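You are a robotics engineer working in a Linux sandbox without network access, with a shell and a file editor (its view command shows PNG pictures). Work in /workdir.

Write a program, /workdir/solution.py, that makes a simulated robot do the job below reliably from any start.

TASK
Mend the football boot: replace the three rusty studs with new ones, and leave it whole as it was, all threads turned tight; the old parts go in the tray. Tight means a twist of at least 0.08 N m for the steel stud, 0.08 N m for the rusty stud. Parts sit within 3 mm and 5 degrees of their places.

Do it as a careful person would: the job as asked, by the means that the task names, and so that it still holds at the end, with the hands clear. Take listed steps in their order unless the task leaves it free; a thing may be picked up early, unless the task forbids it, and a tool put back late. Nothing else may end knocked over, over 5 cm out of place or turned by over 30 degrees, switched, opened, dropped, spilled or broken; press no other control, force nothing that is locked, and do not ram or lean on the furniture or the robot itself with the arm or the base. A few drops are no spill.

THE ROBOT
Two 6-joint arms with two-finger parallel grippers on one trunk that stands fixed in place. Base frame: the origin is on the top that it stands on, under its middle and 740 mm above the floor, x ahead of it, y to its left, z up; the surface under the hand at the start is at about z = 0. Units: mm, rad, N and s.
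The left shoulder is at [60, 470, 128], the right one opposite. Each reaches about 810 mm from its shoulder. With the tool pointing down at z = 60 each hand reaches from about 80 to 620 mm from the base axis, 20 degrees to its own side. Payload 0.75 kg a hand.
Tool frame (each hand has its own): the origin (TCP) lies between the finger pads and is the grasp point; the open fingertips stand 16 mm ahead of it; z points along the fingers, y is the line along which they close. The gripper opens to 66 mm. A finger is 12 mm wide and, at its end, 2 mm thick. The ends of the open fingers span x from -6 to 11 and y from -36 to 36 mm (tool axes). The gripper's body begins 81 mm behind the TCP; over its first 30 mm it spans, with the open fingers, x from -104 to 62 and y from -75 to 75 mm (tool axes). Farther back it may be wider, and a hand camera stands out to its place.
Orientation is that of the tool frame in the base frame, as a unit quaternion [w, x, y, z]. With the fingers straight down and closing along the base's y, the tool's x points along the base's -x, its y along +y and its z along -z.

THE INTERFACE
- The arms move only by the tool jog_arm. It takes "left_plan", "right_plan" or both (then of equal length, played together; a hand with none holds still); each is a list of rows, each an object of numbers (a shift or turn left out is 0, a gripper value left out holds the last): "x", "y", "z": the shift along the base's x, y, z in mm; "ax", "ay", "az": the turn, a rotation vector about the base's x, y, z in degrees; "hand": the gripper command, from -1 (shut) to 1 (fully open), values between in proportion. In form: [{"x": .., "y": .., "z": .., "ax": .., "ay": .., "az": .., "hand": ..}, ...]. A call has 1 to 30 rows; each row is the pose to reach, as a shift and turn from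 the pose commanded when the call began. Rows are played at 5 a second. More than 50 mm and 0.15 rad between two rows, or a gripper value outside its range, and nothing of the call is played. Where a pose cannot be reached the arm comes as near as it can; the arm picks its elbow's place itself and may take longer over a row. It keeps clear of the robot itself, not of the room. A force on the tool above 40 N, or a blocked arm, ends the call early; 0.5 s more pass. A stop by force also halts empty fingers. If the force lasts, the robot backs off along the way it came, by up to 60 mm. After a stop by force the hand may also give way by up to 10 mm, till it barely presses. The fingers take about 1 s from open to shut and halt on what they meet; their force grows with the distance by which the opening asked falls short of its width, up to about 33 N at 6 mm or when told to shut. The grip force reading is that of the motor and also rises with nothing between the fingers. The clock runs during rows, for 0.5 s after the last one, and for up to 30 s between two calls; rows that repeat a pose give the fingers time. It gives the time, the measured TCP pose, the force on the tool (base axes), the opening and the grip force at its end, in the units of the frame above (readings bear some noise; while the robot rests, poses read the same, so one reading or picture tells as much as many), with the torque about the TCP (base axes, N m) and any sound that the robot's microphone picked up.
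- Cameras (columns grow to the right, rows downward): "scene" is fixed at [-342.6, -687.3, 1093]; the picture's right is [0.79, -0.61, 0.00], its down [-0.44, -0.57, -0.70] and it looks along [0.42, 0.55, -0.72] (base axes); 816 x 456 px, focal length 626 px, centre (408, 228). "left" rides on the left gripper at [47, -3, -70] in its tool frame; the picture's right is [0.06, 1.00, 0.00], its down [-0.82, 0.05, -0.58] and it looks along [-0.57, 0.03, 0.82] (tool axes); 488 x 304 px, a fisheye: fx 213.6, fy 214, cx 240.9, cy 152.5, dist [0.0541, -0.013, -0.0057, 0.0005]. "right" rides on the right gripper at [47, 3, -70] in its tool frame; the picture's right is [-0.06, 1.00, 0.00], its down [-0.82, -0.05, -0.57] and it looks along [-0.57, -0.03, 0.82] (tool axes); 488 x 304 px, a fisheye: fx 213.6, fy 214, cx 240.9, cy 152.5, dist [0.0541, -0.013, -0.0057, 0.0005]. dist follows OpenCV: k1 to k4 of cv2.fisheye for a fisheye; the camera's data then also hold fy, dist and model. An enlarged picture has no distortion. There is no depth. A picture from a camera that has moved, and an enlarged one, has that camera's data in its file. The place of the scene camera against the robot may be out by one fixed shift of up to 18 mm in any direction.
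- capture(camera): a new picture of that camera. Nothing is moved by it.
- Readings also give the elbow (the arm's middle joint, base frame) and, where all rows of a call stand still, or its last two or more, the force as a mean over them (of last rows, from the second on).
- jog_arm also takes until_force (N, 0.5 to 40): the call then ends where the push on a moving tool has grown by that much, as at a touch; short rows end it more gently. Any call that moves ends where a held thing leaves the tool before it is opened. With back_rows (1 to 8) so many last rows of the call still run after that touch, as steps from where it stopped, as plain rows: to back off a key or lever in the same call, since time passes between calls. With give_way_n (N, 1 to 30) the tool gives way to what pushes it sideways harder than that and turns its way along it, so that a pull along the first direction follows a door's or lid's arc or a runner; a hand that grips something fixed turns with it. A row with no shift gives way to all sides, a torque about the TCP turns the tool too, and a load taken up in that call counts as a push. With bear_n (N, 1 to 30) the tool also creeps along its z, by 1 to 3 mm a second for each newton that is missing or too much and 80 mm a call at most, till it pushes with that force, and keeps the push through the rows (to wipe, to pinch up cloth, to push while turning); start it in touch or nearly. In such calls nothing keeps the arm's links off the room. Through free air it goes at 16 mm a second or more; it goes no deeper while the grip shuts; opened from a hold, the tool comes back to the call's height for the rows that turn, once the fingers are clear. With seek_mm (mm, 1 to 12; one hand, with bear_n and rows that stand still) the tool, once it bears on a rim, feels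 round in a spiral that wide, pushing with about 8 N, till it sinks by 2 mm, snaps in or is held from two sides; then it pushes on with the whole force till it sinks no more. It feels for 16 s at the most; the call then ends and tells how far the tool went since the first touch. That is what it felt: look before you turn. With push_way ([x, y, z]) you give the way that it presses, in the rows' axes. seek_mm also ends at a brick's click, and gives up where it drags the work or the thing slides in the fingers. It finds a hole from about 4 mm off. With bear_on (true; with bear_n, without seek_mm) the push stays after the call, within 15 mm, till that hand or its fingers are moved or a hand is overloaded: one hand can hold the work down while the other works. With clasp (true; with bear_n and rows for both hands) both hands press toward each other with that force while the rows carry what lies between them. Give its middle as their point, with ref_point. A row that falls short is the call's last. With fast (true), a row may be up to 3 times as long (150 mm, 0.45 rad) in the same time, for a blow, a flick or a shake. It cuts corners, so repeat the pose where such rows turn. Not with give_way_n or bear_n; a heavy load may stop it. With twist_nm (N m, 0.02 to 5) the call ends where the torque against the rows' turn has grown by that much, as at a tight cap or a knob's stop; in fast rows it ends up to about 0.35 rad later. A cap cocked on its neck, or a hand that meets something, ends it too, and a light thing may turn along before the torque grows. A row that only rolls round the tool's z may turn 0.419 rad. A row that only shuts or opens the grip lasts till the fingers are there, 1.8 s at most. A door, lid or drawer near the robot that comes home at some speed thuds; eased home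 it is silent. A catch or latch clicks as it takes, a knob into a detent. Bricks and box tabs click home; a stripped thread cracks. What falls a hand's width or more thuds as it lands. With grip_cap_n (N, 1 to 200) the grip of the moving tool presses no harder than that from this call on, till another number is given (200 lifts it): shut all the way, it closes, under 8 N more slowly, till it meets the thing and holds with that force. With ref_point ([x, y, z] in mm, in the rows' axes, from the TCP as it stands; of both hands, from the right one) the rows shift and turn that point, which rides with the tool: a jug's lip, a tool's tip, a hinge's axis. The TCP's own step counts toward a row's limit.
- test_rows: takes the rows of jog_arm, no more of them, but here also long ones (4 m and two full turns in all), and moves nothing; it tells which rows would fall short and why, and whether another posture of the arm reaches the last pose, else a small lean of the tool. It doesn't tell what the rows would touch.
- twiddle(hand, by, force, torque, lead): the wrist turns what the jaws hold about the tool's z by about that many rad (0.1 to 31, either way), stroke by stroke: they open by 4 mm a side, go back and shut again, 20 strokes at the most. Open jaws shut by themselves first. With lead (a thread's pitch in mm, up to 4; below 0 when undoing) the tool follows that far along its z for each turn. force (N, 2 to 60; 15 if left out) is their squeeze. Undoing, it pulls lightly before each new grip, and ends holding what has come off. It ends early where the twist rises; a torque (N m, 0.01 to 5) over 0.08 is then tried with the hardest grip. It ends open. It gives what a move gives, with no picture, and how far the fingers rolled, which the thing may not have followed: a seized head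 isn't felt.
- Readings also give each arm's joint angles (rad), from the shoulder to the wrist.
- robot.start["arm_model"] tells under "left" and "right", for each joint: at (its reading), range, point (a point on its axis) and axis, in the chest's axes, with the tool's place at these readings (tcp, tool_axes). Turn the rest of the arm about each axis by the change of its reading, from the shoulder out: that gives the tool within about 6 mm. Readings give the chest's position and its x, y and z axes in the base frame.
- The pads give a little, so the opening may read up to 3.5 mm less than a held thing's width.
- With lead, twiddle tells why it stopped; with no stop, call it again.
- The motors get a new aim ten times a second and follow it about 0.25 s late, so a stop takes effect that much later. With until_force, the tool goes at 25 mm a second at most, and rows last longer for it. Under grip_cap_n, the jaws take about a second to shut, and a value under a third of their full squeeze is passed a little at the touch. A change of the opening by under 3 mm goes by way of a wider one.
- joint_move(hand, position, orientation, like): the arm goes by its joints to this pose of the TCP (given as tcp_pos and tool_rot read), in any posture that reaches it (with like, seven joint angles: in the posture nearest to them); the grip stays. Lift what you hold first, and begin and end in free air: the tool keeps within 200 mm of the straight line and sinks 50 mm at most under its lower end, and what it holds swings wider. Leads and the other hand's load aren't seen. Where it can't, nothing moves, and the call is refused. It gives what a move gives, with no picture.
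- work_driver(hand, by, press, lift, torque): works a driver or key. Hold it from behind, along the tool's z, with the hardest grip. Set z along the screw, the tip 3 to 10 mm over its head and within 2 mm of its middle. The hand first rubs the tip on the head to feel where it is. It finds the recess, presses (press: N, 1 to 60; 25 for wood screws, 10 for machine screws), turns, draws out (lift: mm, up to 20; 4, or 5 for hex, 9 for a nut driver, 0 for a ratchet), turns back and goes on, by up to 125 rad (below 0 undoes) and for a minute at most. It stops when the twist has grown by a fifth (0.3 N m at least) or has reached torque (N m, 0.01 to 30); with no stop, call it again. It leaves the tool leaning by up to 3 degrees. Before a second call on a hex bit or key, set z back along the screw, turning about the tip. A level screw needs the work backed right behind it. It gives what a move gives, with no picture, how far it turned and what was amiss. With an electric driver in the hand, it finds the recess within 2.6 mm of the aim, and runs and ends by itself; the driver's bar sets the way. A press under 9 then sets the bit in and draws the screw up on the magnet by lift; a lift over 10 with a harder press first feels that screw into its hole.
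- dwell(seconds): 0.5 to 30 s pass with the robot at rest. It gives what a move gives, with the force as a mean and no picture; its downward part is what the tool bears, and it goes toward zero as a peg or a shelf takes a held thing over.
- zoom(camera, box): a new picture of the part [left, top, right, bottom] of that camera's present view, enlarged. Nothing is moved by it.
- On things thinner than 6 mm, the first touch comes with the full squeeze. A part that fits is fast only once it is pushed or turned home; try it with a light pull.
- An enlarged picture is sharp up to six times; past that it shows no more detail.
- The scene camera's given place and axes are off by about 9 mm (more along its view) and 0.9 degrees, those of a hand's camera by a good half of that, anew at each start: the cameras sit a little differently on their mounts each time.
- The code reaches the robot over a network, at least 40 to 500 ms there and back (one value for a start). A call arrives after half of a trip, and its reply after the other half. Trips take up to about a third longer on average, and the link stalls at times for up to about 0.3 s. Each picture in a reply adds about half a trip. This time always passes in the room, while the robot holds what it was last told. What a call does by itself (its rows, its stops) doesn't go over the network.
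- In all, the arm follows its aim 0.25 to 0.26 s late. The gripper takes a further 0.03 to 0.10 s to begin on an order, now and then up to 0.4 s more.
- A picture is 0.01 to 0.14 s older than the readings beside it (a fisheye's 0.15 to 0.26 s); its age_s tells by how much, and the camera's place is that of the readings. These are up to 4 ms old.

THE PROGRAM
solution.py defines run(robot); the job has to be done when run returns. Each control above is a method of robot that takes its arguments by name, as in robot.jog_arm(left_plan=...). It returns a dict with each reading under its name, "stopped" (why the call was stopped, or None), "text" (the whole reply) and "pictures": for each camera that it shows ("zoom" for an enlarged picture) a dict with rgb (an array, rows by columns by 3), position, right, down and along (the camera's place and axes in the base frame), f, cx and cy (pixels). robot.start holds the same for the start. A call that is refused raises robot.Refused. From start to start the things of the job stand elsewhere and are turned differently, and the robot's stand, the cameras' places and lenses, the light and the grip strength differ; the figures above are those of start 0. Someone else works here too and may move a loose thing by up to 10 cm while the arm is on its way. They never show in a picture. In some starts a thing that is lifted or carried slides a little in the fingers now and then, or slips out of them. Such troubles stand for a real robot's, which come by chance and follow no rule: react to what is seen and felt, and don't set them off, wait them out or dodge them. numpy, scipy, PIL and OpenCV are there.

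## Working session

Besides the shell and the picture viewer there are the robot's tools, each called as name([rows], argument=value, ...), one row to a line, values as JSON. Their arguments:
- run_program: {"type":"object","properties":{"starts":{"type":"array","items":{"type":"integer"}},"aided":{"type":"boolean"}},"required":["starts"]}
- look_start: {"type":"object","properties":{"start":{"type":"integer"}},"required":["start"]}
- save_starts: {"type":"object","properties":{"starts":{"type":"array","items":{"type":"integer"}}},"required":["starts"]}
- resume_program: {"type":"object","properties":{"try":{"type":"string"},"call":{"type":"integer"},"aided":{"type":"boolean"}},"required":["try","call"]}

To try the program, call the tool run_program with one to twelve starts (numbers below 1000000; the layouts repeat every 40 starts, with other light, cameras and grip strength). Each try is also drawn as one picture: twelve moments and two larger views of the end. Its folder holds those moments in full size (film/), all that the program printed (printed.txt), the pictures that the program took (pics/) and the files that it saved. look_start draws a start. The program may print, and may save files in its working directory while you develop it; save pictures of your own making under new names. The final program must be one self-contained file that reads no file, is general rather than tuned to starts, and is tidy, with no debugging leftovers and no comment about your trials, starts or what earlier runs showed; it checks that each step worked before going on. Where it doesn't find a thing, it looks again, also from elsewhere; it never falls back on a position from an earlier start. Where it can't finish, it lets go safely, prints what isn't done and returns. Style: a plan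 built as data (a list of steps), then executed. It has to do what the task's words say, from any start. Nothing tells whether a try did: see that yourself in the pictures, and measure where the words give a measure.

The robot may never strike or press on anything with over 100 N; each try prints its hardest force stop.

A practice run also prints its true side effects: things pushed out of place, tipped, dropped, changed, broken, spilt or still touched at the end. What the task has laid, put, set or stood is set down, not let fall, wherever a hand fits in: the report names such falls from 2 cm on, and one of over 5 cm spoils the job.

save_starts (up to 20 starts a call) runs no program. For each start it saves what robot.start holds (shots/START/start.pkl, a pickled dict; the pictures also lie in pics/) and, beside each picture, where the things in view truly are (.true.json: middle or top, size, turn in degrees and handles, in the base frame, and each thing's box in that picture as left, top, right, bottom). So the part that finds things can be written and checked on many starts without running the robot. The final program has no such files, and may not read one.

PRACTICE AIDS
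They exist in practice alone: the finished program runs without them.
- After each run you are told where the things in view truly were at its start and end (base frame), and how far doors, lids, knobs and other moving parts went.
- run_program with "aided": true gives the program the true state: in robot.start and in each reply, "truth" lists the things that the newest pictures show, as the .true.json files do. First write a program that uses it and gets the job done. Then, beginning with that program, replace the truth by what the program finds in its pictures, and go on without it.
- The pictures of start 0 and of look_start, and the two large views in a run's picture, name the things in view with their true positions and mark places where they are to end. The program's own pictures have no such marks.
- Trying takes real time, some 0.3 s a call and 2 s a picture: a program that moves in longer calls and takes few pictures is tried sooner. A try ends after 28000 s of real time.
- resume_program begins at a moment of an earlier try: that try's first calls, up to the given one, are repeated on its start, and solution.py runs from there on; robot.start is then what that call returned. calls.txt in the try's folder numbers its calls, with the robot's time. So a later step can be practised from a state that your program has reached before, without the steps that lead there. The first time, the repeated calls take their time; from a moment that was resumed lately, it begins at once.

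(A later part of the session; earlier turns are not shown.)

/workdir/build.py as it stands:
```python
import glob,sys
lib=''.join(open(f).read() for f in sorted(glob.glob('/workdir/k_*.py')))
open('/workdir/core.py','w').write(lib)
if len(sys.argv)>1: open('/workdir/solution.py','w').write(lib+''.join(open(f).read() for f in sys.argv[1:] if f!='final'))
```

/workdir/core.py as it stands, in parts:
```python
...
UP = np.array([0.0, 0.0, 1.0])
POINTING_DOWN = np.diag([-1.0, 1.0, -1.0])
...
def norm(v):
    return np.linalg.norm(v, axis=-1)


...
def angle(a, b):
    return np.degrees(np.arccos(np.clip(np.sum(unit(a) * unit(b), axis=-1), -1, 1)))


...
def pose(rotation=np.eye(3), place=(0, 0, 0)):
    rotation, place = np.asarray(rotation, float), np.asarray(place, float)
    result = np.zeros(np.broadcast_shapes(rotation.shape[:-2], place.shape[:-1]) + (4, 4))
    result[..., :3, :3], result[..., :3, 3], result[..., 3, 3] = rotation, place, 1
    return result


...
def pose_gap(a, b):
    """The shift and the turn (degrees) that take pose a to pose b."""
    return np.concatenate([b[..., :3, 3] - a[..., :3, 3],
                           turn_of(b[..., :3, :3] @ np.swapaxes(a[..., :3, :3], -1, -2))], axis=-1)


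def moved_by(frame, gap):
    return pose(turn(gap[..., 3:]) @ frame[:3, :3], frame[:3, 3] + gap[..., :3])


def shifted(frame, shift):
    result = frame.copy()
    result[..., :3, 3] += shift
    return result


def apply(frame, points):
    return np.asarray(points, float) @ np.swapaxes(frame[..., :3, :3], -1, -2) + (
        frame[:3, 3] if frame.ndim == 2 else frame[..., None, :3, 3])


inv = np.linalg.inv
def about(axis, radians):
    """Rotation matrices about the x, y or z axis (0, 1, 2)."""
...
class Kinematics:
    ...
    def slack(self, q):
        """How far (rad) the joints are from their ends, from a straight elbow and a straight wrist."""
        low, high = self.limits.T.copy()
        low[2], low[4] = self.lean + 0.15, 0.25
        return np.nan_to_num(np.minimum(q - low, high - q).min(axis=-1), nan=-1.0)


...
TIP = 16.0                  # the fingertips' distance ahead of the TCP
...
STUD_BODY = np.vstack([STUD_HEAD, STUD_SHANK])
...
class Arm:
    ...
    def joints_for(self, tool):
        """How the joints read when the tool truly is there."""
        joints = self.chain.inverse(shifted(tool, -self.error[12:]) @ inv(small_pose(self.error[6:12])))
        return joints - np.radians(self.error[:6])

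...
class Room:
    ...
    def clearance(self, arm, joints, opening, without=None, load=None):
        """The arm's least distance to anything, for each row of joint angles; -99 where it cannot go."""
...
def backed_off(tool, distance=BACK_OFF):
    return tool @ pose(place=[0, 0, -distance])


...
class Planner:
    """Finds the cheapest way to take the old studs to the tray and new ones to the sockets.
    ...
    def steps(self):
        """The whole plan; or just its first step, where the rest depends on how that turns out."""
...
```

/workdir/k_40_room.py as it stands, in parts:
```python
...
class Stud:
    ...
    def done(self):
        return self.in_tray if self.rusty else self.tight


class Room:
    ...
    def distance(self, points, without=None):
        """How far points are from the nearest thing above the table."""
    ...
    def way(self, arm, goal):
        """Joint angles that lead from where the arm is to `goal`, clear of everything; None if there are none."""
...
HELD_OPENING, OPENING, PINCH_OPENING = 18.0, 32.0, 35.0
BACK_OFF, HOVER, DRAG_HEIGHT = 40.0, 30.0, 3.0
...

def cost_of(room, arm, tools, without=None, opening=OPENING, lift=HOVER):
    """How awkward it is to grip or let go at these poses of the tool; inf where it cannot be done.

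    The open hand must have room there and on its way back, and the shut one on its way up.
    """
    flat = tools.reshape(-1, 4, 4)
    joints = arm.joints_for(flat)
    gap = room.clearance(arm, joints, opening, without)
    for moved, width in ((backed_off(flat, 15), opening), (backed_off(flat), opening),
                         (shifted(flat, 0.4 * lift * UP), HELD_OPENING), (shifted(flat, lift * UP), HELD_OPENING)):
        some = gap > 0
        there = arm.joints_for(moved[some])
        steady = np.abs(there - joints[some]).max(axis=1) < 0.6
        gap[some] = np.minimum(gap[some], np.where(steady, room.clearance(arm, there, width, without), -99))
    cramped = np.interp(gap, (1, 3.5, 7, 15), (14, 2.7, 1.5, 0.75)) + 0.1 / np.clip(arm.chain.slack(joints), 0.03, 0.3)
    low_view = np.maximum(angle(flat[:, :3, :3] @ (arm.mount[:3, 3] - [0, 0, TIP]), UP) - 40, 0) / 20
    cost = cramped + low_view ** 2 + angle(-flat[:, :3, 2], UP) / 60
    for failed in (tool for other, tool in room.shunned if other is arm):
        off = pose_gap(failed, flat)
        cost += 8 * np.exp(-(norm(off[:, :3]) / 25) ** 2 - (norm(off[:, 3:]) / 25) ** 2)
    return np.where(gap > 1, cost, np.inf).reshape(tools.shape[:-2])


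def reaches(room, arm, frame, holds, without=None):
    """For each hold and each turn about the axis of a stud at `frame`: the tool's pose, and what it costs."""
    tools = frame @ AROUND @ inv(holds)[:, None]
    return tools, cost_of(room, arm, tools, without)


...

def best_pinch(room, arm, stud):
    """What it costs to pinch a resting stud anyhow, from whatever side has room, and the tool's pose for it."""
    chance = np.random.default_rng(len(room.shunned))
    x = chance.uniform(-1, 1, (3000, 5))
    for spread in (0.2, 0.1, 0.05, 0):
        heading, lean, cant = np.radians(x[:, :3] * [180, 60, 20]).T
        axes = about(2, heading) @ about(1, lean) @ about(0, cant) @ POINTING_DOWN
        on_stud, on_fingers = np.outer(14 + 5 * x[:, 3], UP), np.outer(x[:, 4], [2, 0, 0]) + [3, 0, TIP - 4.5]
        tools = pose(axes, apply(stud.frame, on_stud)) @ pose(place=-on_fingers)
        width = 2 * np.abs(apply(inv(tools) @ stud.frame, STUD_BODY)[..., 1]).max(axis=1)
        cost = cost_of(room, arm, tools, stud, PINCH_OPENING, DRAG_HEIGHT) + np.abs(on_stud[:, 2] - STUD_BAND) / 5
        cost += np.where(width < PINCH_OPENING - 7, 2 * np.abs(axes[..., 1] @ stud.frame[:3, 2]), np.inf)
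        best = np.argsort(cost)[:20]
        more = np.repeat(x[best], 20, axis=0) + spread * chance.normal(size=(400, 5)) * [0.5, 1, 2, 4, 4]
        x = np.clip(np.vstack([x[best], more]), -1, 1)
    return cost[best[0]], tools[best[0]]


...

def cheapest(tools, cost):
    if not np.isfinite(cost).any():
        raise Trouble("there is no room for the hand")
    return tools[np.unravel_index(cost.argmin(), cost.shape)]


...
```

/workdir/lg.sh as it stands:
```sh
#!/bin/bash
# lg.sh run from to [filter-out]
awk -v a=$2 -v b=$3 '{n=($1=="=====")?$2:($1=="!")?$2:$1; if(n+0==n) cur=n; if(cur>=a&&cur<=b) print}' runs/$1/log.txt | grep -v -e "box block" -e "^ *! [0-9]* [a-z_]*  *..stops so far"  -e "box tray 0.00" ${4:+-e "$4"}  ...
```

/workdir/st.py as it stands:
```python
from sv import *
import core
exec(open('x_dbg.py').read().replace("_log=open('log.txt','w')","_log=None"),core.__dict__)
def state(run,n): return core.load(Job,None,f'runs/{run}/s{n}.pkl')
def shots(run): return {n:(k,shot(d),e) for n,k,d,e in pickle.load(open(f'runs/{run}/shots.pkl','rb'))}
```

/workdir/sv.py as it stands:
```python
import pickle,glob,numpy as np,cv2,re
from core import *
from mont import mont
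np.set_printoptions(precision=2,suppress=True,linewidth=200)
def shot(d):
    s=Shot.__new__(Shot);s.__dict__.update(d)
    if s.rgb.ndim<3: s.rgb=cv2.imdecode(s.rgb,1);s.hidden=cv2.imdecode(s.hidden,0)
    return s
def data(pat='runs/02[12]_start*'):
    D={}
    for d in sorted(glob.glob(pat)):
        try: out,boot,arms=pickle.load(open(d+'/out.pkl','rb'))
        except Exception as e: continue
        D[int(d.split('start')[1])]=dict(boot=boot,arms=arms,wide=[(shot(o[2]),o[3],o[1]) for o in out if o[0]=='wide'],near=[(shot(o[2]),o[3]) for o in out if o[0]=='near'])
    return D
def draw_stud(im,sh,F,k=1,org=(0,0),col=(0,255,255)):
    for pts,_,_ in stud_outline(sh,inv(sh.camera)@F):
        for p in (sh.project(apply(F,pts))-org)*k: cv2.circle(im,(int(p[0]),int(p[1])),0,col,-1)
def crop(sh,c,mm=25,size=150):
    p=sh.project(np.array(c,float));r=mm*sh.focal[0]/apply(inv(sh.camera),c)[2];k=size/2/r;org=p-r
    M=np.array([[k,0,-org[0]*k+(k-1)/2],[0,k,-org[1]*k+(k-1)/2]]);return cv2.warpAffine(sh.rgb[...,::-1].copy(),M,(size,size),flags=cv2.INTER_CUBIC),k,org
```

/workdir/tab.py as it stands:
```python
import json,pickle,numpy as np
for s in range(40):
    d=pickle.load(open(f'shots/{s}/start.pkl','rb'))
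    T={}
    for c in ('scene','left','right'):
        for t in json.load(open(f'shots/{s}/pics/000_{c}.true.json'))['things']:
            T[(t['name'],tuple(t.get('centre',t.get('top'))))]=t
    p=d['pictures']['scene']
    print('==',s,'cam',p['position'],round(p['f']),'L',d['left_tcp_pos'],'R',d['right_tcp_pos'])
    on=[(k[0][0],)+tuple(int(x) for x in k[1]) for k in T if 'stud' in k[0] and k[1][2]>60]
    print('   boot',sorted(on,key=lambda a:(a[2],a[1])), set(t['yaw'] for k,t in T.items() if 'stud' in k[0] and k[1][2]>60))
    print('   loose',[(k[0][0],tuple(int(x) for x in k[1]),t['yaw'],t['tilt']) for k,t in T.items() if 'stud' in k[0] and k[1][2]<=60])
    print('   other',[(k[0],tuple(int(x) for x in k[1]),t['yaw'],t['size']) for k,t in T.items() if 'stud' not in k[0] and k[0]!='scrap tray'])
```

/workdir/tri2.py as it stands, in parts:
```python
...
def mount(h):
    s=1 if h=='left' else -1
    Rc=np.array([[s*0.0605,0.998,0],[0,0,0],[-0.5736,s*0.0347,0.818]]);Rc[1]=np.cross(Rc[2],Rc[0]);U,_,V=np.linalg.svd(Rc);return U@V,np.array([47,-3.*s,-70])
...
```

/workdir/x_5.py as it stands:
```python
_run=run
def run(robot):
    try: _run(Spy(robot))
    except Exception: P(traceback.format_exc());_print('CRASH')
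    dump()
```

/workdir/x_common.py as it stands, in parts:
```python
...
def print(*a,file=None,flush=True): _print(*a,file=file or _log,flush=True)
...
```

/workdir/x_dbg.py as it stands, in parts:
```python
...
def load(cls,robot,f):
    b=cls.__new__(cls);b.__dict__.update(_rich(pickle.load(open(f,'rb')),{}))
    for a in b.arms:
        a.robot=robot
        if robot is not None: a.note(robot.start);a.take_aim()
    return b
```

View /workdir/runs/036_start20/film.png

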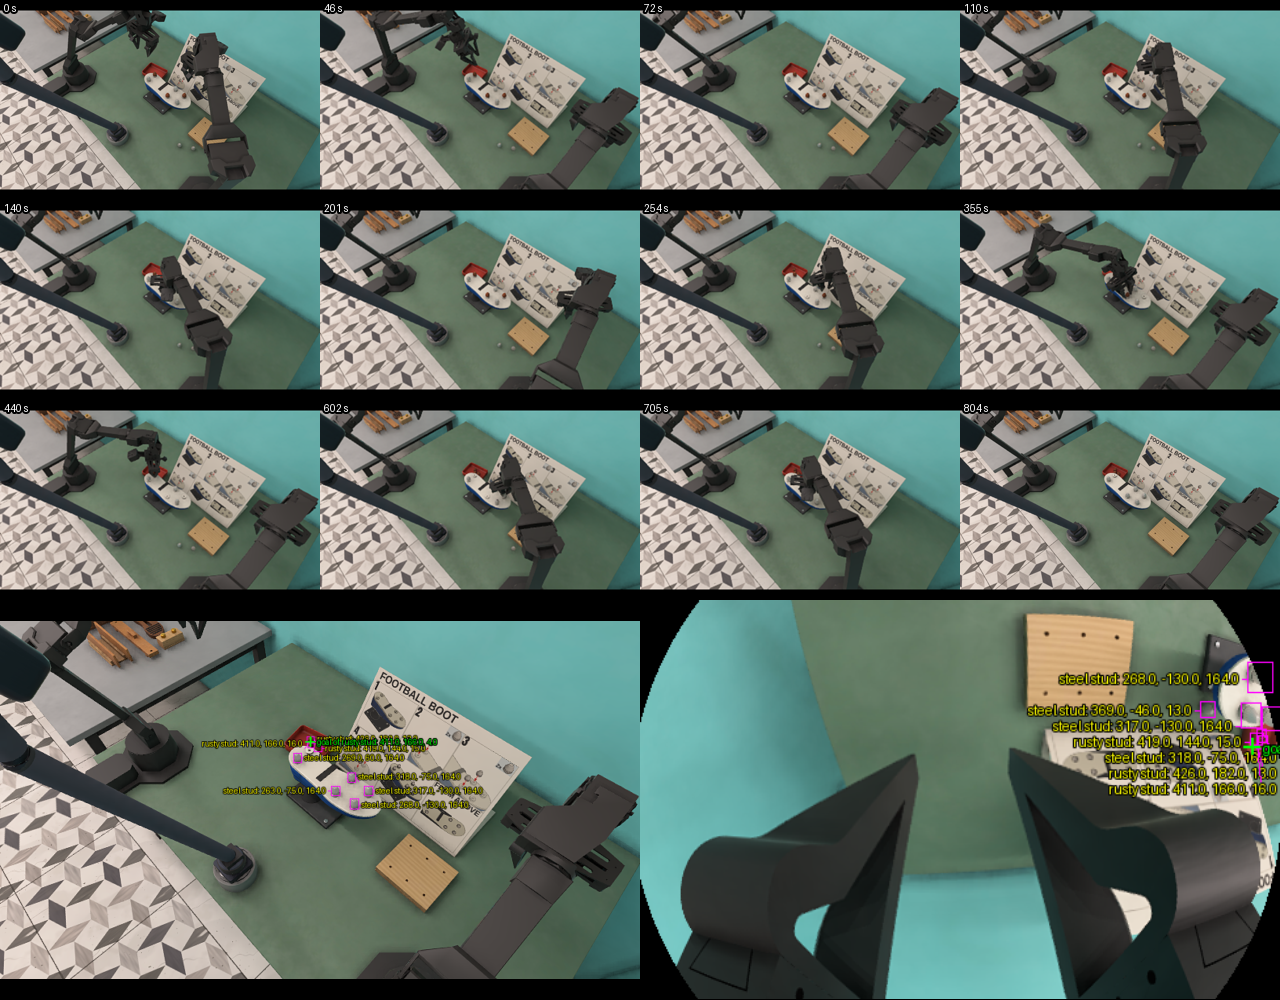

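```bash
cd /workdir && cat > t17.py <<'E'
from st import *
b=state('036_start20',535);room=b.room
s=[s for s in room.studs if s.socket is None and not s.rusty][0]
def tools_of(x):
    heading, lean, cant = np.radians(x[:, :3] * [180, 70, 35]).T
    axes = about(2, heading) @ about(1, lean) @ about(0, cant) @ POINTING_DOWN
    on_stud, on_fingers = np.outer(14 + 5 * x[:, 3], UP), np.outer(x[:, 4], [2, 0, 0]) + [3, 0, TIP - 4.5]
    return pose(axes, apply(s.frame, on_stud)) @ pose(place=-on_fingers)
for arm in b.arms:
  for back in (0,15,40):
    rng=np.random.default_rng(0)
    def gap(x):
        t=tools_of(x);return np.min([room.clearance(arm,arm.joints_for(backed_off(t,d)),35,s) for d in {0,back/2,back}],axis=0)
    x=rng.uniform(-1,1,(20000,5));g=gap(x);out=[]
    for k in np.argsort(-g)[:12]:
        y=x[k]
        for sp in (.06,.04,.03,.02,.01,.01):
            z=np.clip(y+sp*rng.normal(size=(120,5))*[.5,1,2,4,4],-1,1);z[0]=y;gg=gap(z);y=z[gg.argmax()]
        out.append((gg.max(),y*[180,70,35,5,2]))
    out.sort(key=lambda o:-o[0]);print(arm.name,back,(g>1).sum(),[(round(o[0],1),o[1].round().tolist()) for o in out[:12:3]])
E
time python3 t17.py
```

```text
right 0 0 [(np.float64(3.3), [146.0, -21.0, 10.0, 4.0, 2.0]), (np.float64(3.0), [146.0, -21.0, 10.0, 5.0, -1.0]), (np.float64(2.5), [147.0, -21.0, 8.0, 5.0, -2.0]), (np.float64(-0.1), [46.0, 1.0, 17.0, 5.0, 1.0])]
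right 15 0 [(np.float64(3.3), [146.0, -21.0, 10.0, 4.0, 2.0]), (np.float64(3.1), [146.0, -21.0, 10.0, 5.0, 1.0]), (np.float64(2.5), [147.0, -21.0, 9.0, 5.0, -2.0]), (np.float64(1.7), [146.0, -22.0, 8.0, 1.0, 1.0])]
right 40 0 [(np.float64(3.5), [147.0, -21.0, 10.0, 5.0, 2.0]), (np.float64(2.7), [146.0, -21.0, 9.0, 5.0, -2.0]), (np.float64(2.5), [147.0, -22.0, 8.0, 4.0, 0.0]), (np.float64(0.9), [147.0, -23.0, 6.0, 2.0, -1.0])]
left 0 0 [(np.float64(4.7), [-144.0, -30.0, 5.0, 5.0, 2.0]), (np.float64(4.3), [-144.0, -30.0, 6.0, 5.0, 1.0]), (np.float64(3.7), [-143.0, -30.0, 6.0, 5.0, -1.0]), (np.float64(1.7), [-144.0, -29.0, 5.0, 2.0, -2.0])]
left 15 0 [(np.float64(4.7), [-144.0, -30.0, 5.0, 5.0, 2.0]), (np.float64(4.3), [-144.0, -30.0, 6.0, 5.0, 1.0]), (np.float64(3.7), [-143.0, -30.0, 6.0, 5.0, -1.0]), (np.float64(1.7), [-144.0, -29.0, 5.0, 2.0, -2.0])]
left 40 0 [(np.float64(4.7), [-144.0, -30.0, 5.0, 5.0, 2.0]), (np.float64(4.3), [-144.0, -30.0, 6.0, 5.0, 1.0]), (np.float64(3.7), [-143.0, -30.0, 6.0, 5.0, -1.0]), (np.float64(1.7), [-144.0, -29.0, 5.0, 2.0, -2.0])]
real	1m31.054s
user	1m32.685s
sys	0m12.723s
```

```bash
cd /workdir && ls -d runs/*start15 runs/*start17 runs/*start55 runs/*start57 2>/dev/null; grep -h " stud #" runs/*start15/log.txt runs/*start17/log.txt 2>/dev/null | grep -o "('s', [^)]*)" | sort | uniq -c; cat feas.py | head -40
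```

```text
runs/022_start15
runs/022_start17
import json,pickle,time,sys
from core import *
np.set_printoptions(precision=1,suppress=True,linewidth=220)
def truth(s):
    T={}
    for c in ('scene','left','right'):
        for t in json.load(open(f'shots/{s}/pics/000_{c}.true.json'))['things']: T[(t['name'],tuple(t.get('centre',t.get('top'))))]=t
    return list(T.values())
class R: pass
def world(s):
    r=R();r.start=pickle.load(open(f'shots/{s}/start.pkl','rb'));arms=[Arm(r,n) for n in('left','right')]
    room=Room([a.chain.shoulder for a in arms]);room.surveyed=True;T=truth(s)
    h=max((t['centre'] for t in T if 'rusty' in t['name']),key=lambda c:c[1]);room.boot=pose(place=[h[0]-21,h[1]-95,0])
    for t in T:
        if t['name']=='tray': room.tray=pose(turn([0,0,t['yaw']]),t['centre'][:2]+[0])
        if t['name']=='leaflet': room.leaflet=pose(turn([0,0,t['yaw']+90]),t['centre'][:2]+[0])@pose(place=[-96,0,0])
    for k in range(6): room.studs.append(Stud(room.boot@pose(place=seat(k)),k in(1,2,5),k))
    loose=[t for t in T if 'stud' in t['name'] and t['centre'][2]<50]
    return arms,room,loose
def show(c): 
    m=c.min(1);return ' '.join('%d:%.1f'%(SLANTS[i],m[i]) for i in np.argsort(SLANTS) if np.isfinite(m[i]))
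if __name__=='__main__':
  for s in map(int,sys.argv[1:]):
    arms,room,loose=world(s);print('==',s,room.boot[:2,3])
    for k in(1,2,5):
        for a in arms:
            t=time.time();_,c=reaches(room,a,room.boot@pose(place=seat(k)+[0,0,5]),HOLDS,room.studs[k]);print(' socket',k,a.name,show(c))
    for t in loose:
        for yaw in ([0] if t['tilt']==0 else range(0,360,45)):
            F=pose(turn([0,0,yaw])@turn([0,t['tilt'],0]),t['centre'])@pose(place=[0,0,-13])
            for a in arms:
                t0=time.time();c=show(reaches(room,a,F,HOLDS)[1])
                if c or a.name=='right': print(' stud',t['centre'],t['tilt'],yaw,a.name,c)
  print(time.time()-t0)
```

```bash
cd /workdir && ls runs/022_start15 | head; python3 - <<'E'
import pickle
for s in (15,17):
    import glob
    for f in glob.glob(f'runs/022_start{s}/*.pkl'):
        try: d=pickle.load(open(f,'rb'))
        except Exception as e: print(f,e);continue
        S=set()
        def walk(o):
            if isinstance(o,dict):
                if 'name' in o and 'centre' in o and o['centre'][2]<50 or o.get('name')=='leaflet': S.add((o['name'],tuple(o['centre'])))
                for v in o.values(): walk(v)
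            elif isinstance(o,(list,tuple)):
                for v in o: walk(v)
        walk(d);print(s,f,sorted(S))
E
python3 tab.py 2>/dev/null | sed -n '16p;18p;21p' | cut -c1-250
```

```text
calls.txt
film
film.png
log.txt
out.pkl
pics
printed.txt
q.txt
solution.py
15 runs/022_start15/out.pkl [('leaflet', (546.0, -198.0, 133.0)), ('steel stud', (207.0, -4.0, 13.0)), ('steel stud', (374.0, -124.0, 13.0)), ('steel stud', (405.0, -252.0, 10.0)), ('tray', (423.0, 117.0, 14.0))]
17 runs/022_start17/out.pkl [('leaflet', (578.0, -256.0, 133.0)), ('steel stud', (185.0, -268.0, 9.0)), ('steel stud', (222.0, -238.0, 13.0)), ('steel stud', (372.0, -56.0, 13.0)), ('tray', (292.0, 309.0, 14.0))]
   other [('tray', (153, 101, 14), -153.0, [130.0, 100.0, 28.0]), ('leaflet', (570, -188, 133), -88.0, [420.0, 193.0, 265.0])]
   boot [('s', 168, -80, 164), ('r', 217, -80, 164), ('r', 163, -25, 164), ('s', 218, -25, 164), ('s', 169, 110, 164), ('r', 211, 110, 164)] {-90.0}
== 5 cam [-185.5  526.4  908.1] 551 L [301.0, 469.7, 325.1] R [289.4, -203.3, 327.0]
```

```bash
cd /workdir && cp k_*.py v/ && python3 - <<'E'
p='k_40_room.py';s=open(p).read()
a=s.index("def cost_of(");b=s.index("def reaches(")
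s=s[:a]+'''def cost_of(room, arm, tools, without=None, opening=OPENING, lift=HOVER, least_gap=1.0):
    """How awkward it is to grip or let go at these poses of the tool; inf where it cannot be done.

    The open hand must have room there and on its way back, and the shut one on its way up.
    """
    flat = tools.reshape(-1, 4, 4)
    joints = arm.joints_for(flat)
    gap = room.clearance(arm, joints, opening, without)
    for moved, width in ((backed_off(flat, 15), opening), (backed_off(flat), opening),
                         (shifted(flat, 0.4 * lift * UP), HELD_OPENING), (shifted(flat, lift * UP), HELD_OPENING)):
        some = gap > max(least_gap, -8)
        there = arm.joints_for(moved[some])
        steady = np.abs(there - joints[some]).max(axis=1) < 0.6
        gap[some] = np.minimum(gap[some], np.where(steady, room.clearance(arm, there, width, without), -99))
    cramped = np.interp(gap, (-99, 1, 3.5, 7, 15), (800, 14, 2.7, 1.5, 0.75))
    low_view = np.maximum(angle(flat[:, :3, :3] @ (arm.mount[:3, 3] - [0, 0, TIP]), UP) - 40, 0) / 20
    cost = cramped + 0.1 / np.clip(arm.chain.slack(joints), 0.03, 0.3) + low_view ** 2 + angle(-flat[:, :3, 2], UP) / 60
    for failed in (tool for other, tool in room.shunned if other is arm):
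        off = pose_gap(failed, flat)
        cost += 8 * np.exp(-(norm(off[:, :3]) / 25) ** 2 - (norm(off[:, 3:]) / 25) ** 2)
    return np.where(gap > least_gap, cost, np.inf).reshape(tools.shape[:-2])


'''+s[b:]
a=s.index("def best_pinch(");b=s.index("def cheapest(")
s=s[:a]+'''def cheap_rows(cost, count, strides, seed):
    """Rows of numbers from -1 to 1 that cost little: the best of `count` random ones, each then bettered by trial."""
    chance = np.random.default_rng(seed)
    x = chance.uniform(-1, 1, (count, len(strides)))
    x = x[np.argsort(cost(x))[:12]]
    for scale in (0.15, 0.1, 0.07, 0.05, 0.03, 0.02, 0.01):
        trials = np.clip(x[:, None] + scale * chance.normal(size=(len(x), 30, len(strides))) * strides, -1, 1)
        trials[:, 0] = x
        x = trials[np.arange(len(x)), cost(np.vstack(trials)).reshape(len(x), -1).argmin(axis=1)]
    return x


def best_pinch(room, arm, stud):
    """What it costs to pinch a resting stud anyhow, from whatever side has room, and the tool's pose for it."""
    def tools_of(x):
        heading, lean, cant = np.radians(x[:, :3] * [180, 60, 20]).T
        axes = about(2, heading) @ about(1, lean) @ about(0, cant) @ POINTING_DOWN
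        on_stud, on_fingers = np.outer(14 + 5 * x[:, 3], UP), np.outer(x[:, 4], [2, 0, 0]) + [3, 0, TIP - 4.5]
        return pose(axes, apply(stud.frame, on_stud)) @ pose(place=-on_fingers)

    def cost(x, least_gap=-99):
        tools = tools_of(x)
        width = 2 * np.abs(apply(inv(tools) @ stud.frame, STUD_BODY)[..., 1]).max(axis=1)
        return (cost_of(room, arm, tools, stud, PINCH_OPENING, DRAG_HEIGHT, least_gap) + np.abs(x[:, 3] + 0.7)
                + np.where(width < PINCH_OPENING - 7, 2 * np.abs(tools[:, :3, 1] @ stud.frame[:3, 2]), np.inf))

    x = cheap_rows(cost, 3000, [0.5, 1, 2, 5, 5], len(room.shunned))
    costs = cost(x, 0.0)
    return costs.min(), tools_of(x)[costs.argmin()]


def drags(room, arm, stud, tool):
    """Shifts and turns that drag a stud pinched at this pose along its surface, and what they cost; the best first."""
    hold, raised, bottom = inv(tool) @ stud.frame, shifted(tool, DRAG_HEIGHT * UP), apply(stud.frame, STUD_BODY)[:, 2].min()

    def moves_of(x):
        return np.c_[x[:, :2] * 120, np.zeros((len(x), 3)), x[:, 2] * 90] * np.maximum(norm(x[:, :2]), 0.3)[:, None]

    def cost(x, least_gap=-99):
        moves = moves_of(x)
        gap = np.min([room.clearance(arm, arm.joints_for(moved_by(raised, part * moves)), HELD_OPENING, stud, hold)
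                      for part in np.linspace(0.1, 0.9, 7)], axis=0)
        places = stud.middle + moves[:, :3]
        total = cost_of(room, arm, moved_by(tool, moves), stud, PINCH_OPENING, DRAG_HEIGHT, least_gap)
        total += np.interp(gap, (-99, 0, 2, 8), (400, 6, 2, 0.5))
        for height, ample in ((0, 40), (100, 90)):
            total += 3 * (1 - np.minimum(room.distance(places + height * UP, stud), ample) / ample)
        level = np.abs([room.level(place) - bottom for place in places]) < 7
        return np.where(level & (gap > least_gap) & (norm(moves[:, :2]) > 15), total, np.inf)

    x = cheap_rows(cost, 400, [1.5, 1.5, 1], len(room.shunned))
    costs = cost(x, 0.0)
    order = np.argsort(costs)[:np.isfinite(costs).sum()]
    return moves_of(x)[order], costs[order]


'''+s[b:]
open(p,'w').write(s)
E
python3 build.py; cat > t16.py <<'E'
from st import *
import time
b=state('036_start20',535);room=b.room
s=[s for s in room.studs if s.socket is None and not s.rusty][0]
for k in range(3):
    p=Planner(room,b.arms);t0=time.time()
    for arm in b.arms:
        c,t=best_pinch(p.room,arm,s);print(arm.name,round(c,1),t[:3,2],p.room.clearance(arm,arm.joints_for(t)[None],35,s),time.time()-t0)
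        if np.isfinite(c):
            m,cs=drags(p.room,arm,s,t);print(m[:4,[0,1,5]].round().tolist(),cs[:4],time.time()-t0)
            arm.joints=arm.parked;arm.opening=35;w=room.way(arm,arm.joints_for(backed_off(t)));print('way',w is not None and len(w))
    st=p.steps();print([x[0] for x in st],st[0][1].name,st[0][-1])
    if st[0][0]!='drag': break
    _,arm,_,t,m=st[0];s.frame=moved_by(t,m)@inv(t)@s.frame;print(s.middle)
E
time python3 t16.py
```

```text
right 9.7 [-0.4  0.1 -0.9] [2.6] 3.072490930557251
[[2.0, 34.0, -5.0], [1.0, 21.0, -3.0], [0.0, 19.0, -2.0], [-0.0, 21.0, 0.0]] [ 8.2  8.6  8.6 11. ] 11.65060544013977
way 3
left 6.1 [-0.4 -0.3 -0.9] [3.8] 14.418989896774292
[[-1.0, 37.0, -2.0], [-1.0, 17.0, -3.0], [-1.0, 25.0, -2.0], [-2.0, 46.0, -2.0]] [8. 8. 8. 8.] 22.865827560424805
way 3
['drag'] left [-1.4 36.8  0.   0.   0.  -2.3]
[367.4  -4.3  14.6]
right 5.8 [-0.4  0.2 -0.9] [3.5] 3.017719268798828
[[-1.0, -16.0, 3.0], [-2.0, -18.0, 4.0], [-2.0, -15.0, 4.0], [-2.0, -23.0, 4.0]] [11.5 11.5 11.5 12.3] 11.176262140274048
way 3
left 5.2 [-0.4 -0.3 -0.9] [5.6] 14.539230585098267
[[1.0, 16.0, 0.0], [1.0, 21.0, 0.0], [1.0, 23.0, 1.0], [1.0, 25.0, 1.0]] [7.4 7.5 7.6 7.6] 23.68961000442505
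way 3
['drag'] left [ 2.7 83.   0.   0.   0.  28.7]
[370.9  78.   14.6]
right 7.8 [-0.1  0.3 -0.9] [2.9] 2.5617525577545166
[[1.0, -16.0, -5.0], [1.0, -16.0, -5.0], [1.0, -17.0, -5.0], [1.0, -17.0, -6.0]] [25.2 25.4 26.4 27.7] 11.249698877334595
way 3
left 2.2 [-0.2 -0.  -1. ] [7.] 16.24107003211975
[[2.0, -21.0, -4.0], [-58.0, 85.0, 63.0], [-90.0, 142.0, 89.0], [-86.0, 136.0, 84.0]] [5.3 5.9 6.2 6.5] 25.993507146835327
way 2
['pick', 'put_in', 'screw_in'] left -10
real	1m54.086s
user	3m23.382s
sys	0m0.947s
```

```bash
cd /workdir && python3 - <<'E'
p='k_40_room.py';s=open(p).read()
s=s.replace("total += np.interp(gap, (-99, 0, 2, 8), (400, 6, 2, 0.5))","total += np.interp(gap, (-99, 0, 2, 8), (400, 6, 2, 0.5)) + 1 - norm(moves[:, :2]) / 150")
open(p,'w').write(s)
E
python3 build.py; python3 t16.py | grep -A1 -e "^\[.drag" -e "^\[.pick"; python3 build.py x_dbg.py x_5.py
```

```text
['drag'] left [-1.2 56.5  0.   0.   0.  -2.1]
[367.6  15.4  14.6]
--
['drag'] left [ 4.9 53.2  0.   0.   0.  22.7]
[375.8  66.7  14.6]
--
['pick', 'put_in', 'screw_in'] left -10
```

run_program(starts=[20,15,17,5,19,22], aided=true)

```text
start 20: the program ran to its end; ended at 1222 s after 808 calls; force stops 0; side effects: none; picture: runs/037_start20/film.png
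truly, at the start (base frame, mm): steel stud middle [269.0, 60.0, 164.0], turned -90.0 degrees; steel stud middle [209.0, -300.0, 13.0], turned 77.0 degrees; steel stud middle [318.0, -75.0, 164.0], turned -90.0 degrees; steel stud middle [268.0, -130.0, 164.0], turned -90.0 degrees; steel stud middle [175.0, -244.0, 13.0], turned -39.0 degrees; rusty stud middle [311.0, 60.0, 164.0], turned -90.0 degrees; rusty stud middle [263.0, -75.0, 164.0], turned -90.0 degrees; rusty stud middle [317.0, -130.0, 164.0], turned -90.0 degrees; scrap tray top [410.0, 167.0, 4.0], turned -79.0 degrees; leaflet middle [510.0, -145.0, 133.0], turned -91.0 degrees; tray middle [410.0, 167.0, 14.0], turned -79.0 degrees
truly, at the end (base frame, mm): steel stud middle [269.0, 60.0, 164.0], turned -90.0 degrees; steel stud middle [311.0, 60.0, 164.0], turned 65.0 degrees; steel stud middle [263.0, -75.0, 164.0], turned -89.0 degrees; steel stud middle [318.0, -75.0, 164.0], turned -90.0 degrees; steel stud middle [268.0, -130.0, 164.0], turned -90.0 degrees; steel stud middle [317.0, -130.0, 164.0], turned -97.0 degrees; rusty stud middle [415.0, 197.0, 14.0], turned 0.0 degrees; rusty stud middle [404.0, 155.0, 14.0], turned 102.0 degrees; rusty stud middle [423.0, 162.0, 15.0], turned 51.0 degrees; scrap tray top [409.0, 167.0, 4.0], turned -79.0 degrees
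Planning anew: the sole was not made out from near
Planning anew: the stud did not come along
Planning anew: the stud did not come along
Planning anew: the sole was not made out from near
Planning anew: the left arm does not reach that far
Done: the new studs are tight and the old ones lie in the tray.

start 15: the program ran to its end; ended at 1039 s after 583 calls; force stops 0; side effects: none; picture: runs/037_start15/film.png
truly, at the start (base frame, mm): steel stud middle [269.0, 110.0, 164.0], turned -90.0 degrees; steel stud middle [405.0, -252.0, 10.0], turned -83.0 degrees; steel stud middle [207.0, -4.0, 13.0], turned -112.0 degrees; steel stud middle [318.0, -25.0, 164.0], turned -90.0 degrees; steel stud middle [268.0, -80.0, 164.0], turned -90.0 degrees; rusty stud middle [311.0, 110.0, 164.0], turned -90.0 degrees; rusty stud middle [263.0, -25.0, 164.0], turned -90.0 degrees; rusty stud middle [317.0, -80.0, 164.0], turned -90.0 degrees; scrap tray top [423.0, 117.0, 4.0], turned 0.0 degrees; tray middle [423.0, 117.0, 14.0], turned 0.0 degrees; leaflet middle [546.0, -198.0, 133.0], turned -95.0 degrees
truly, at the end (base frame, mm): steel stud middle [269.0, 110.0, 164.0], turned -90.0 degrees; steel stud middle [317.0, -80.0, 164.0], turned 18.0 degrees; steel stud middle [311.0, 110.0, 164.0], turned -147.0 degrees; steel stud middle [318.0, -25.0, 164.0], turned -90.0 degrees; steel stud middle [268.0, -80.0, 164.0], turned -90.0 degrees; steel stud middle [263.0, -25.0, 164.0], turned -97.0 degrees; rusty stud middle [405.0, 151.0, 14.0], turned 105.0 degrees; rusty stud middle [420.0, 89.0, 14.0], turned 0.0 degrees; rusty stud middle [432.0, 108.0, 14.0], turned 73.0 degrees; scrap tray top [424.0, 117.0, 4.0], turned 0.0 degrees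; leaflet middle [546.0, -198.0, 133.0], turned -95.0 degrees
Planning anew: there is no room for the hand
Done: the new studs are tight and the old ones lie in the tray.

start 17: the program ran to its end; ended at 1084 s after 624 calls; force stops 0; side effects: none; picture: runs/037_start17/film.png
truly, at the start (base frame, mm): steel stud middle [269.0, 110.0, 164.0], turned -90.0 degrees; steel stud middle [222.0, -238.0, 13.0], turned -12.0 degrees; steel stud middle [318.0, -25.0, 164.0], turned -90.0 degrees; steel stud middle [268.0, -80.0, 164.0], turned -90.0 degrees; steel stud middle [185.0, -268.0, 9.0], turned 87.0 degrees; rusty stud middle [311.0, 110.0, 164.0], turned -90.0 degrees; rusty stud middle [263.0, -25.0, 164.0], turned -90.0 degrees; rusty stud middle [317.0, -80.0, 164.0], turned -90.0 degrees; scrap tray top [292.0, 309.0, 4.0], turned -125.0 degrees; tray middle [292.0, 309.0, 14.0], turned -125.0 degrees; leaflet middle [578.0, -256.0, 133.0], turned -91.0 degrees
truly, at the end (base frame, mm): steel stud middle [269.0, 110.0, 164.0], turned -90.0 degrees; steel stud middle [263.0, -25.0, 164.0], turned 96.0 degrees; steel stud middle [317.0, -80.0, 164.0], turned -33.0 degrees; steel stud middle [318.0, -25.0, 164.0], turned -90.0 degrees; steel stud middle [268.0, -80.0, 164.0], turned -90.0 degrees; steel stud middle [311.0, 110.0, 164.0], turned 177.0 degrees; rusty stud middle [283.0, 289.0, 14.0], turned -24.0 degrees; rusty stud middle [317.0, 299.0, 14.0], turned -104.0 degrees; rusty stud middle [273.0, 341.0, 14.0], turned -124.0 degrees; scrap tray top [292.0, 309.0, 4.0], turned -125.0 degrees; tray middle [292.0, 309.0, 14.0], turned -125.0 degrees; leaflet middle [578.0, -256.0, 133.0], turned -91.0 degrees
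Planning anew: a stud is not where it was
Done: the new studs are tight and the old ones lie in the tray.

start 5: the program ran to its end; ended at 974 s after 612 calls; force stops 0; side effects: none; picture: runs/037_start5/film.png
truly, at the start (base frame, mm): steel stud middle [269.0, 60.0, 164.0], turned -90.0 degrees; steel stud middle [416.0, -74.0, 13.0], turned 47.0 degrees; steel stud middle [297.0, -436.0, 13.0], turned 72.0 degrees; steel stud middle [318.0, -75.0, 164.0], turned -90.0 degrees; steel stud middle [268.0, -130.0, 164.0], turned -90.0 degrees; steel stud middle [407.0, -385.0, 10.0], turned -126.0 degrees; rusty stud middle [311.0, 60.0, 164.0], turned -90.0 degrees; rusty stud middle [263.0, -75.0, 164.0], turned -90.0 degrees; rusty stud middle [317.0, -130.0, 164.0], turned -90.0 degrees; scrap tray top [213.0, 212.0, 4.0], turned -87.0 degrees; leaflet middle [557.0, -253.0, 133.0], turned -92.0 degrees; tray middle [213.0, 212.0, 14.0], turned -87.0 degrees
truly, at the end (base frame, mm): steel stud middle [269.0, 60.0, 164.0], turned -90.0 degrees; steel stud middle [317.0, -130.0, 164.0], turned 20.0 degrees; steel stud middle [311.0, 60.0, 164.0], turned 20.0 degrees; steel stud middle [318.0, -75.0, 164.0], turned -90.0 degrees; steel stud middle [268.0, -130.0, 164.0], turned -90.0 degrees; steel stud middle [263.0, -75.0, 164.0], turned -35.0 degrees; rusty stud middle [193.0, 233.0, 14.0], turned -117.0 degrees; rusty stud middle [221.0, 181.0, 14.0], turned 6.0 degrees; rusty stud middle [233.0, 251.0, 15.0], turned 18.0 degrees; scrap tray top [214.0, 211.0, 4.0], turned -87.0 degrees; tray middle [214.0, 211.0, 14.0], turned -87.0 degrees; leaflet middle [557.0, -253.0, 133.0], turned -92.0 degrees
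Done: the new studs are tight and the old ones lie in the tray.

start 19: the program ran to its end; ended at 932 s after 567 calls; force stops 0; side effects: none; picture: runs/037_start19/film.png
truly, at the start (base frame, mm): steel stud middle [169.0, 160.0, 164.0], turned -90.0 degrees; steel stud middle [237.0, -124.0, 13.0], turned -180.0 degrees; steel stud middle [94.0, -301.0, 13.0], turned -96.0 degrees; steel stud middle [218.0, 25.0, 164.0], turned -90.0 degrees; steel stud middle [168.0, -30.0, 164.0], turned -90.0 degrees; steel stud middle [225.0, -318.0, 13.0], turned 61.0 degrees; rusty stud middle [211.0, 160.0, 164.0], turned -90.0 degrees; rusty stud middle [163.0, 25.0, 164.0], turned -90.0 degrees; rusty stud middle [217.0, -30.0, 164.0], turned -90.0 degrees; scrap tray top [258.0, 370.0, 4.0], turned -79.0 degrees; tray middle [258.0, 370.0, 14.0], turned -79.0 degrees; leaflet middle [452.0, -108.0, 133.0], turned -80.0 degrees
truly, at the end (base frame, mm): steel stud middle [169.0, 160.0, 164.0], turned -90.0 degrees; steel stud middle [163.0, 25.0, 164.0], turned -97.0 degrees; steel stud middle [211.0, 160.0, 164.0], turned 43.0 degrees; steel stud middle [218.0, 25.0, 164.0], turned -90.0 degrees; steel stud middle [168.0, -30.0, 164.0], turned -90.0 degrees; steel stud middle [217.0, -30.0, 164.0], turned 155.0 degrees; rusty stud middle [257.0, 372.0, 17.0], turned 103.0 degrees; rusty stud middle [263.0, 338.0, 17.0], turned -172.0 degrees; rusty stud middle [248.0, 403.0, 17.0], turned -4.0 degrees; scrap tray top [256.0, 371.0, 4.0], turned -79.0 degrees; tray middle [256.0, 371.0, 14.0], turned -79.0 degrees
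Planning anew: a stud is not where it was
Done: the new studs are tight and the old ones lie in the tray.

start 22: the program ran to its end; ended at 1070 s after 615 calls; force stops 0; side effects: none; picture: runs/037_start22/film.png
truly, at the start (base frame, mm): steel stud middle [219.0, 160.0, 164.0], turned -90.0 degrees; steel stud middle [172.0, 97.0, 10.0], turned 176.0 degrees; steel stud middle [125.0, 53.0, 13.0], turned -131.0 degrees; steel stud middle [268.0, 25.0, 164.0], turned -90.0 degrees; steel stud middle [218.0, -30.0, 164.0], turned -90.0 degrees; steel stud middle [304.0, -39.0, 13.0], turned 47.0 degrees; rusty stud middle [261.0, 160.0, 164.0], turned -90.0 degrees; rusty stud middle [213.0, 25.0, 164.0], turned -90.0 degrees; rusty stud middle [267.0, -30.0, 164.0], turned -90.0 degrees; scrap tray top [146.0, 273.0, 4.0], turned -113.0 degrees; tray middle [146.0, 273.0, 14.0], turned -113.0 degrees; leaflet middle [506.0, -251.0, 133.0], turned -83.0 degrees
truly, at the end (base frame, mm): steel stud middle [219.0, 160.0, 164.0], turned -90.0 degrees; steel stud middle [261.0, 160.0, 164.0], turned 41.0 degrees; steel stud middle [267.0, -30.0, 164.0], turned 162.0 degrees; steel stud middle [268.0, 25.0, 164.0], turned -90.0 degrees; steel stud middle [218.0, -30.0, 164.0], turned -90.0 degrees; steel stud middle [213.0, 25.0, 164.0], turned -66.0 degrees; rusty stud middle [160.0, 302.0, 17.0], turned -31.0 degrees; rusty stud middle [148.0, 272.0, 17.0], turned -113.0 degrees; rusty stud middle [134.0, 241.0, 17.0], turned -177.0 degrees; scrap tray top [146.0, 272.0, 4.0], turned -113.0 degrees; leaflet middle [506.0, -251.0, 133.0], turned -83.0 degrees; tray middle [146.0, 272.0, 14.0], turned -113.0 degrees
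Planning anew: the stud is not home
Done: the new studs are tight and the old ones lie in the tray.
```

```bash
cd /workdir && grep -e ===== -e TROUBLE -e '   !' runs/037_start20/log.txt | cut -c1-150; grep -B3 -e TROUBLE -e '   !' runs/037_start{15,17,19,22}/log.txt | cut -c10-230 | sed 's/  */ /g'
```

```text
===== 0 t0 r step ready
===== 8 t9 r step find_boot
===== 11 t18 r step learn_arms
===== 31 t62 r step survey
===== 57 t94 r step count_old
===== 66 t101 r step drag r [369. -41.  15.] T[-0.4  0.1 -0.9] [ 1.3 25.8  0.   0.   0.  -4.2]
===== 88 t157 r step drag l [370. -17.  14.] T[-0.4 -0.3 -0.9] [ 2.7 79.8  0.   0.   0.  -0.6]
===== 113 t220 r step unscrew l 5
===== 168 t317 r step lay_in_tray l
===== 188 t340 r step unscrew r 2
===== 229 t419 r step put_in r 2
===== 245 t434 r step pick l [263. -72. 169.] -20
250 t445 r TROUBLE the sole was not made out from near
===== 251 t446 r step pick l [263. -72. 169.] -20
===== 266 t473 r step lay_in_tray l
===== 283 t492 r step unscrew r 1
===== 334 t579 r step put_in r 2
===== 353 t601 r step pick l [263. -72. 169.] -20
365 t620 r TROUBLE the stud did not come along
===== 368 t623 r step unscrew r 2
===== 386 t654 r step put_in r 2
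===== 400 t668 r step pick l [263. -72. 169.] 20
414 t687 r TROUBLE the stud did not come along
===== 417 t690 r step unscrew r 2
===== 431 t716 r step put_in r 1
===== 447 t729 r step pick l [ 318. -126.  169.] -38
453 t741 r TROUBLE the sole was not made out from near
===== 454 t743 r step pick l [ 318. -126.  169.] -38
===== 470 t769 r step lay_in_tray l
===== 495 t799 r step pick r [ 180. -241.   14.] 0
===== 506 t818 r step put_in r 1
===== 524 t834 r step screw_in r 1
===== 586 t928 r step pick r [ 216. -296.   13.] 0
===== 596 t938 r step put_in r 2
===== 613 t956 r step screw_in r 2
===== 678 t1054 r step pick l [382.  61.  16.] 10
===== 698 t1078 r step put_in l 5
706 t1085 r TROUBLE the left arm does not reach that far
===== 708 t1087 r step put_in l 5
===== 723 t1105 r step screw_in l 5
===== 798 t1206 r step recount_tray
===== 805 t1211 r step back_out
===== 806 t1217 r step park r
===== 807 t1218 r step park l
start15/log.txt-213 t429 r stud #43 0.87 [420. 132.4 16.5] tilt 0.0 [('r', [423.0, 134.0, 17.0], -27.0, 0)]
start15/log.txt-214 t429 r stud #44 0.93 [420.4 87.8 13.1] tilt 90.0 [('r', [424.0, 90.0, 14.0], 0.0, 90)]
start15/log.txt-215 t429 r held #45 0.81 [366.1 32.6 240.1] tilt 28.0 band [ 1.1 -0.3 10.6] slant -0.4 side -0.0 [('r', [368.0, 33.0, 241.0], -6.0, 29)]
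start15/log.txt:215 t429 r TROUBLE there is no room for the hand

start17/log.txt-290 t523 l stud #61 0.95 [320.9 296. 12.8] tilt 113.9 [('r', [317.0, 299.0, 14.0], -104.0, 114)]
start17/log.txt-===== 290 t523 r step pick r [369. -60. 14.] -30
start17/log.txt-294 t534 r stud #62 0.11 [378.8 -56.7 13.7] tilt 0.0 []
start17/log.txt:294 t534 r TROUBLE a stud is not where it was

start19/log.txt-450 t757 l height [-0.1 -0.1 -0.7]
start19/log.txt-===== 450 t757 r step pick r [ 233. -145. 33.] 0
start19/log.txt-455 t767 r stud #72 0.17 [ 235.2 -143.2 32.6] tilt 0.0 []
start19/log.txt:455 t767 r TROUBLE a stud is not where it was

start22/log.txt-389 t704 r fix #70 0.91 [ 0.2 0.2 0.2 -0.2 -0.2 0.1] [0.86, 0.99, 0.54, 0.35, 0.34, 0.21]
start22/log.txt-390 t704 r stud #71 0.86 [271.1 -29.3 165.6] tilt 0.2 [('s', [267.0, -30.0, 164.0], 162.0, 0)]
start22/log.txt-390 t704 r height [0.1 0.3 1.7]
start22/log.txt:390 t704 r TROUBLE the stud is not home
```

```bash
cd /workdir && W=190 ./lg.sh 037_start20 245 252; echo; W=190 ./lg.sh 037_start20 340 368; echo;  W=190 ./lg.sh 037_start20 395 415;echo; W=190 ./lg.sh 037_start20 447 453; echo;  W=190 ./lg.sh 037_start20 690 708
```

```text
===== 245 t434 r step pick l [263. -72. 169.] -20
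250 t445 l fix #51 0.57 [ 8.4 6.8 0.7 1.7 -0.4 0.2]
250 t445 r TROUBLE the sole was not made out from near
251 t446 r plan pick l [263. -72. 169.] -20; lay_in_tray l; unscrew r 1; put_in r 2; pick l [ 318. -126. 164.] -20; lay_in_tray l; pick r [ 180. -241. 14.] 0; put_in r 1; screw_in r 1; pick 
===== 251 t446 r step pick l [263. -72. 169.] -20

341 t591 r held #66 0.89 [261.3 -73.7 180.9] tilt 0.2 band [-1.6 0. 10.4] slant -0.8 side -0.7 [('r', [261, -76, 181], 38, 1)]
342 t591 r fix #67 0.85 [-0.1 0. -0. -0. -0.2 -0.1]
346 t594 r at above [-0.2 -0.7 -0. ] w 17.6 F [-0.9 -0.2 -1.5] Mz -0.01 [('r', [263, -75, 173], 36, 1)]
347 t596 r at pressed [ 0.2 -1.4 0.1] w 17.6 F [-0.3 -0.5 13.6] Mz 0.01 [('r', [263, -75, 169], 36, 0)]
350 t598 r yield [0.3 0.8 0. ]
350 t598 r off [ 0.4 -1.5 0.1]
352 t600 r at released [0. 0. 0.] w 32.3 F [1.5 1.7 0.4] Mz -0.02 [('r', [263, -75, 169], 36, 0)]
===== 353 t601 r step pick l [263. -72. 169.] -20
358 t613 l fix #68 0.91 [ 0.1 0.1 -0.2 0. 0.1 -0.1]
360 t614 l fix #69 0.91 [-0.4 -0.1 4.4 -0.1 -0.1 0. ]
362 t617 l at eased in [0.1 0.2 0.3] w 32.3 F [-1.4 1.9 -0.7] Mz -0.00 [('r', [263, -75, 169], 36, 0)]
364 t619 l at pulled [-0. 0.1 -0.1] w 19.7 F [-1.3 8.1 -3.2] Mz 0.01 [('r', [263, -75, 169], 36, 0)]
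365 t620 r TROUBLE the stud did not come along
368 t623 r plan unscrew r 2; put_in r 2; pick l [263. -72. 169.] 20; lay_in_tray l; pick r [ 180. -241. 14.] 0; put_in r 2; screw_in r 2; pick r [ 216. -296. 13.] 0; put_in r 1; screw_in r 1
===== 368 t623 r step unscrew r 2

397 t665 r yield [0.1 0.1 0.2]
397 t665 r off [-0.2 0.1 -0.9]
399 t667 r at released [0. 0. 0.] w 32.3 F [1.1 3.1 0.8] Mz 0.03 [('r', [263, -75, 169], -146, 0)]
===== 400 t668 r step pick l [263. -72. 169.] 20
405 t678 l fix #76 0.68 [10.5 6.2 0.3 0.5 0.1 1.8]
407 t680 l fix #77 0.83 [-6. -3.5 0.2 -0.3 0.2 -0.4]
411 t684 l at eased in [0.6 0.1 0.3] w 31.7 F [-0.6 1.4 -1.7] Mz -0.01 [('r', [263, -75, 169], -144, 0)]
413 t687 l at pulled [0.3 0.5 4.9] w 17.4 F [-1.3 3.8 -1.9] Mz 0.02 [('r', [263, -75, 174], -142, 0)]
414 t687 r TROUBLE the stud did not come along

===== 447 t729 r step pick l [ 318. -126. 169.] -38
453 t741 l fix #84 0.24 [ 6.5 6.5 -1.3 -0.1 -1.2 0.2]
453 t741 r TROUBLE the sole was not made out from near

694 t1074 l at eased in [-1.1 0.5 -0.3] w 31.9 F [-0.9 0.6 -1.1] Mz 0.02 [('s', [375, 58, 13], 34, 0)]
696 t1076 l at pulled [0.3 0. 8.5] w 17.8 F [ 0.1 -0.2 -2.2] Mz 0.00 [('s', [375, 58, 22], 34, 1)]
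698 t1078 l held #120 0.57 [373.2 60.5 44.6] tilt 38.0 band [ 3.4 -0.2 9. ] slant 11.2 side -0.3 [('s', [375, 59, 44], 34, 1)]
===== 698 t1078 r step put_in l 5
701 t1083 l held #121 0.56 [307.8 67.1 198.9] tilt 0.7 band [ 5. -0.1 6.8] slant 11.2 side -0.3 [('s', [308, 59, 198], -102, 38)]
702 t1083 l fix #122 0.88 [-2.4 0.5 -0.9 -0.3 0. 0.1]
704 t1085 l held #123 0.53 [307.7 60.9 184.4] tilt 0.5 band [ 2.4 -2.4 3.8] slant 11.3 side -0.3 [('s', [312, 55, 180], -102, 38)]
705 t1085 l held #124 0.80 [310.4 58.7 180.4] tilt 37.0 band [-1.1 -0.1 8. ] slant -26.3 side -0.4 [('s', [312, 55, 180], -102, 38)]
706 t1085 l fix #125 0.89 [-0.6 0. -0.5 -0.1 -0.2 0. ]
706 t1085 r TROUBLE the left arm does not reach that far
708 t1087 r plan put_in l 5; screw_in l 5
===== 708 t1087 r step put_in l 5
```

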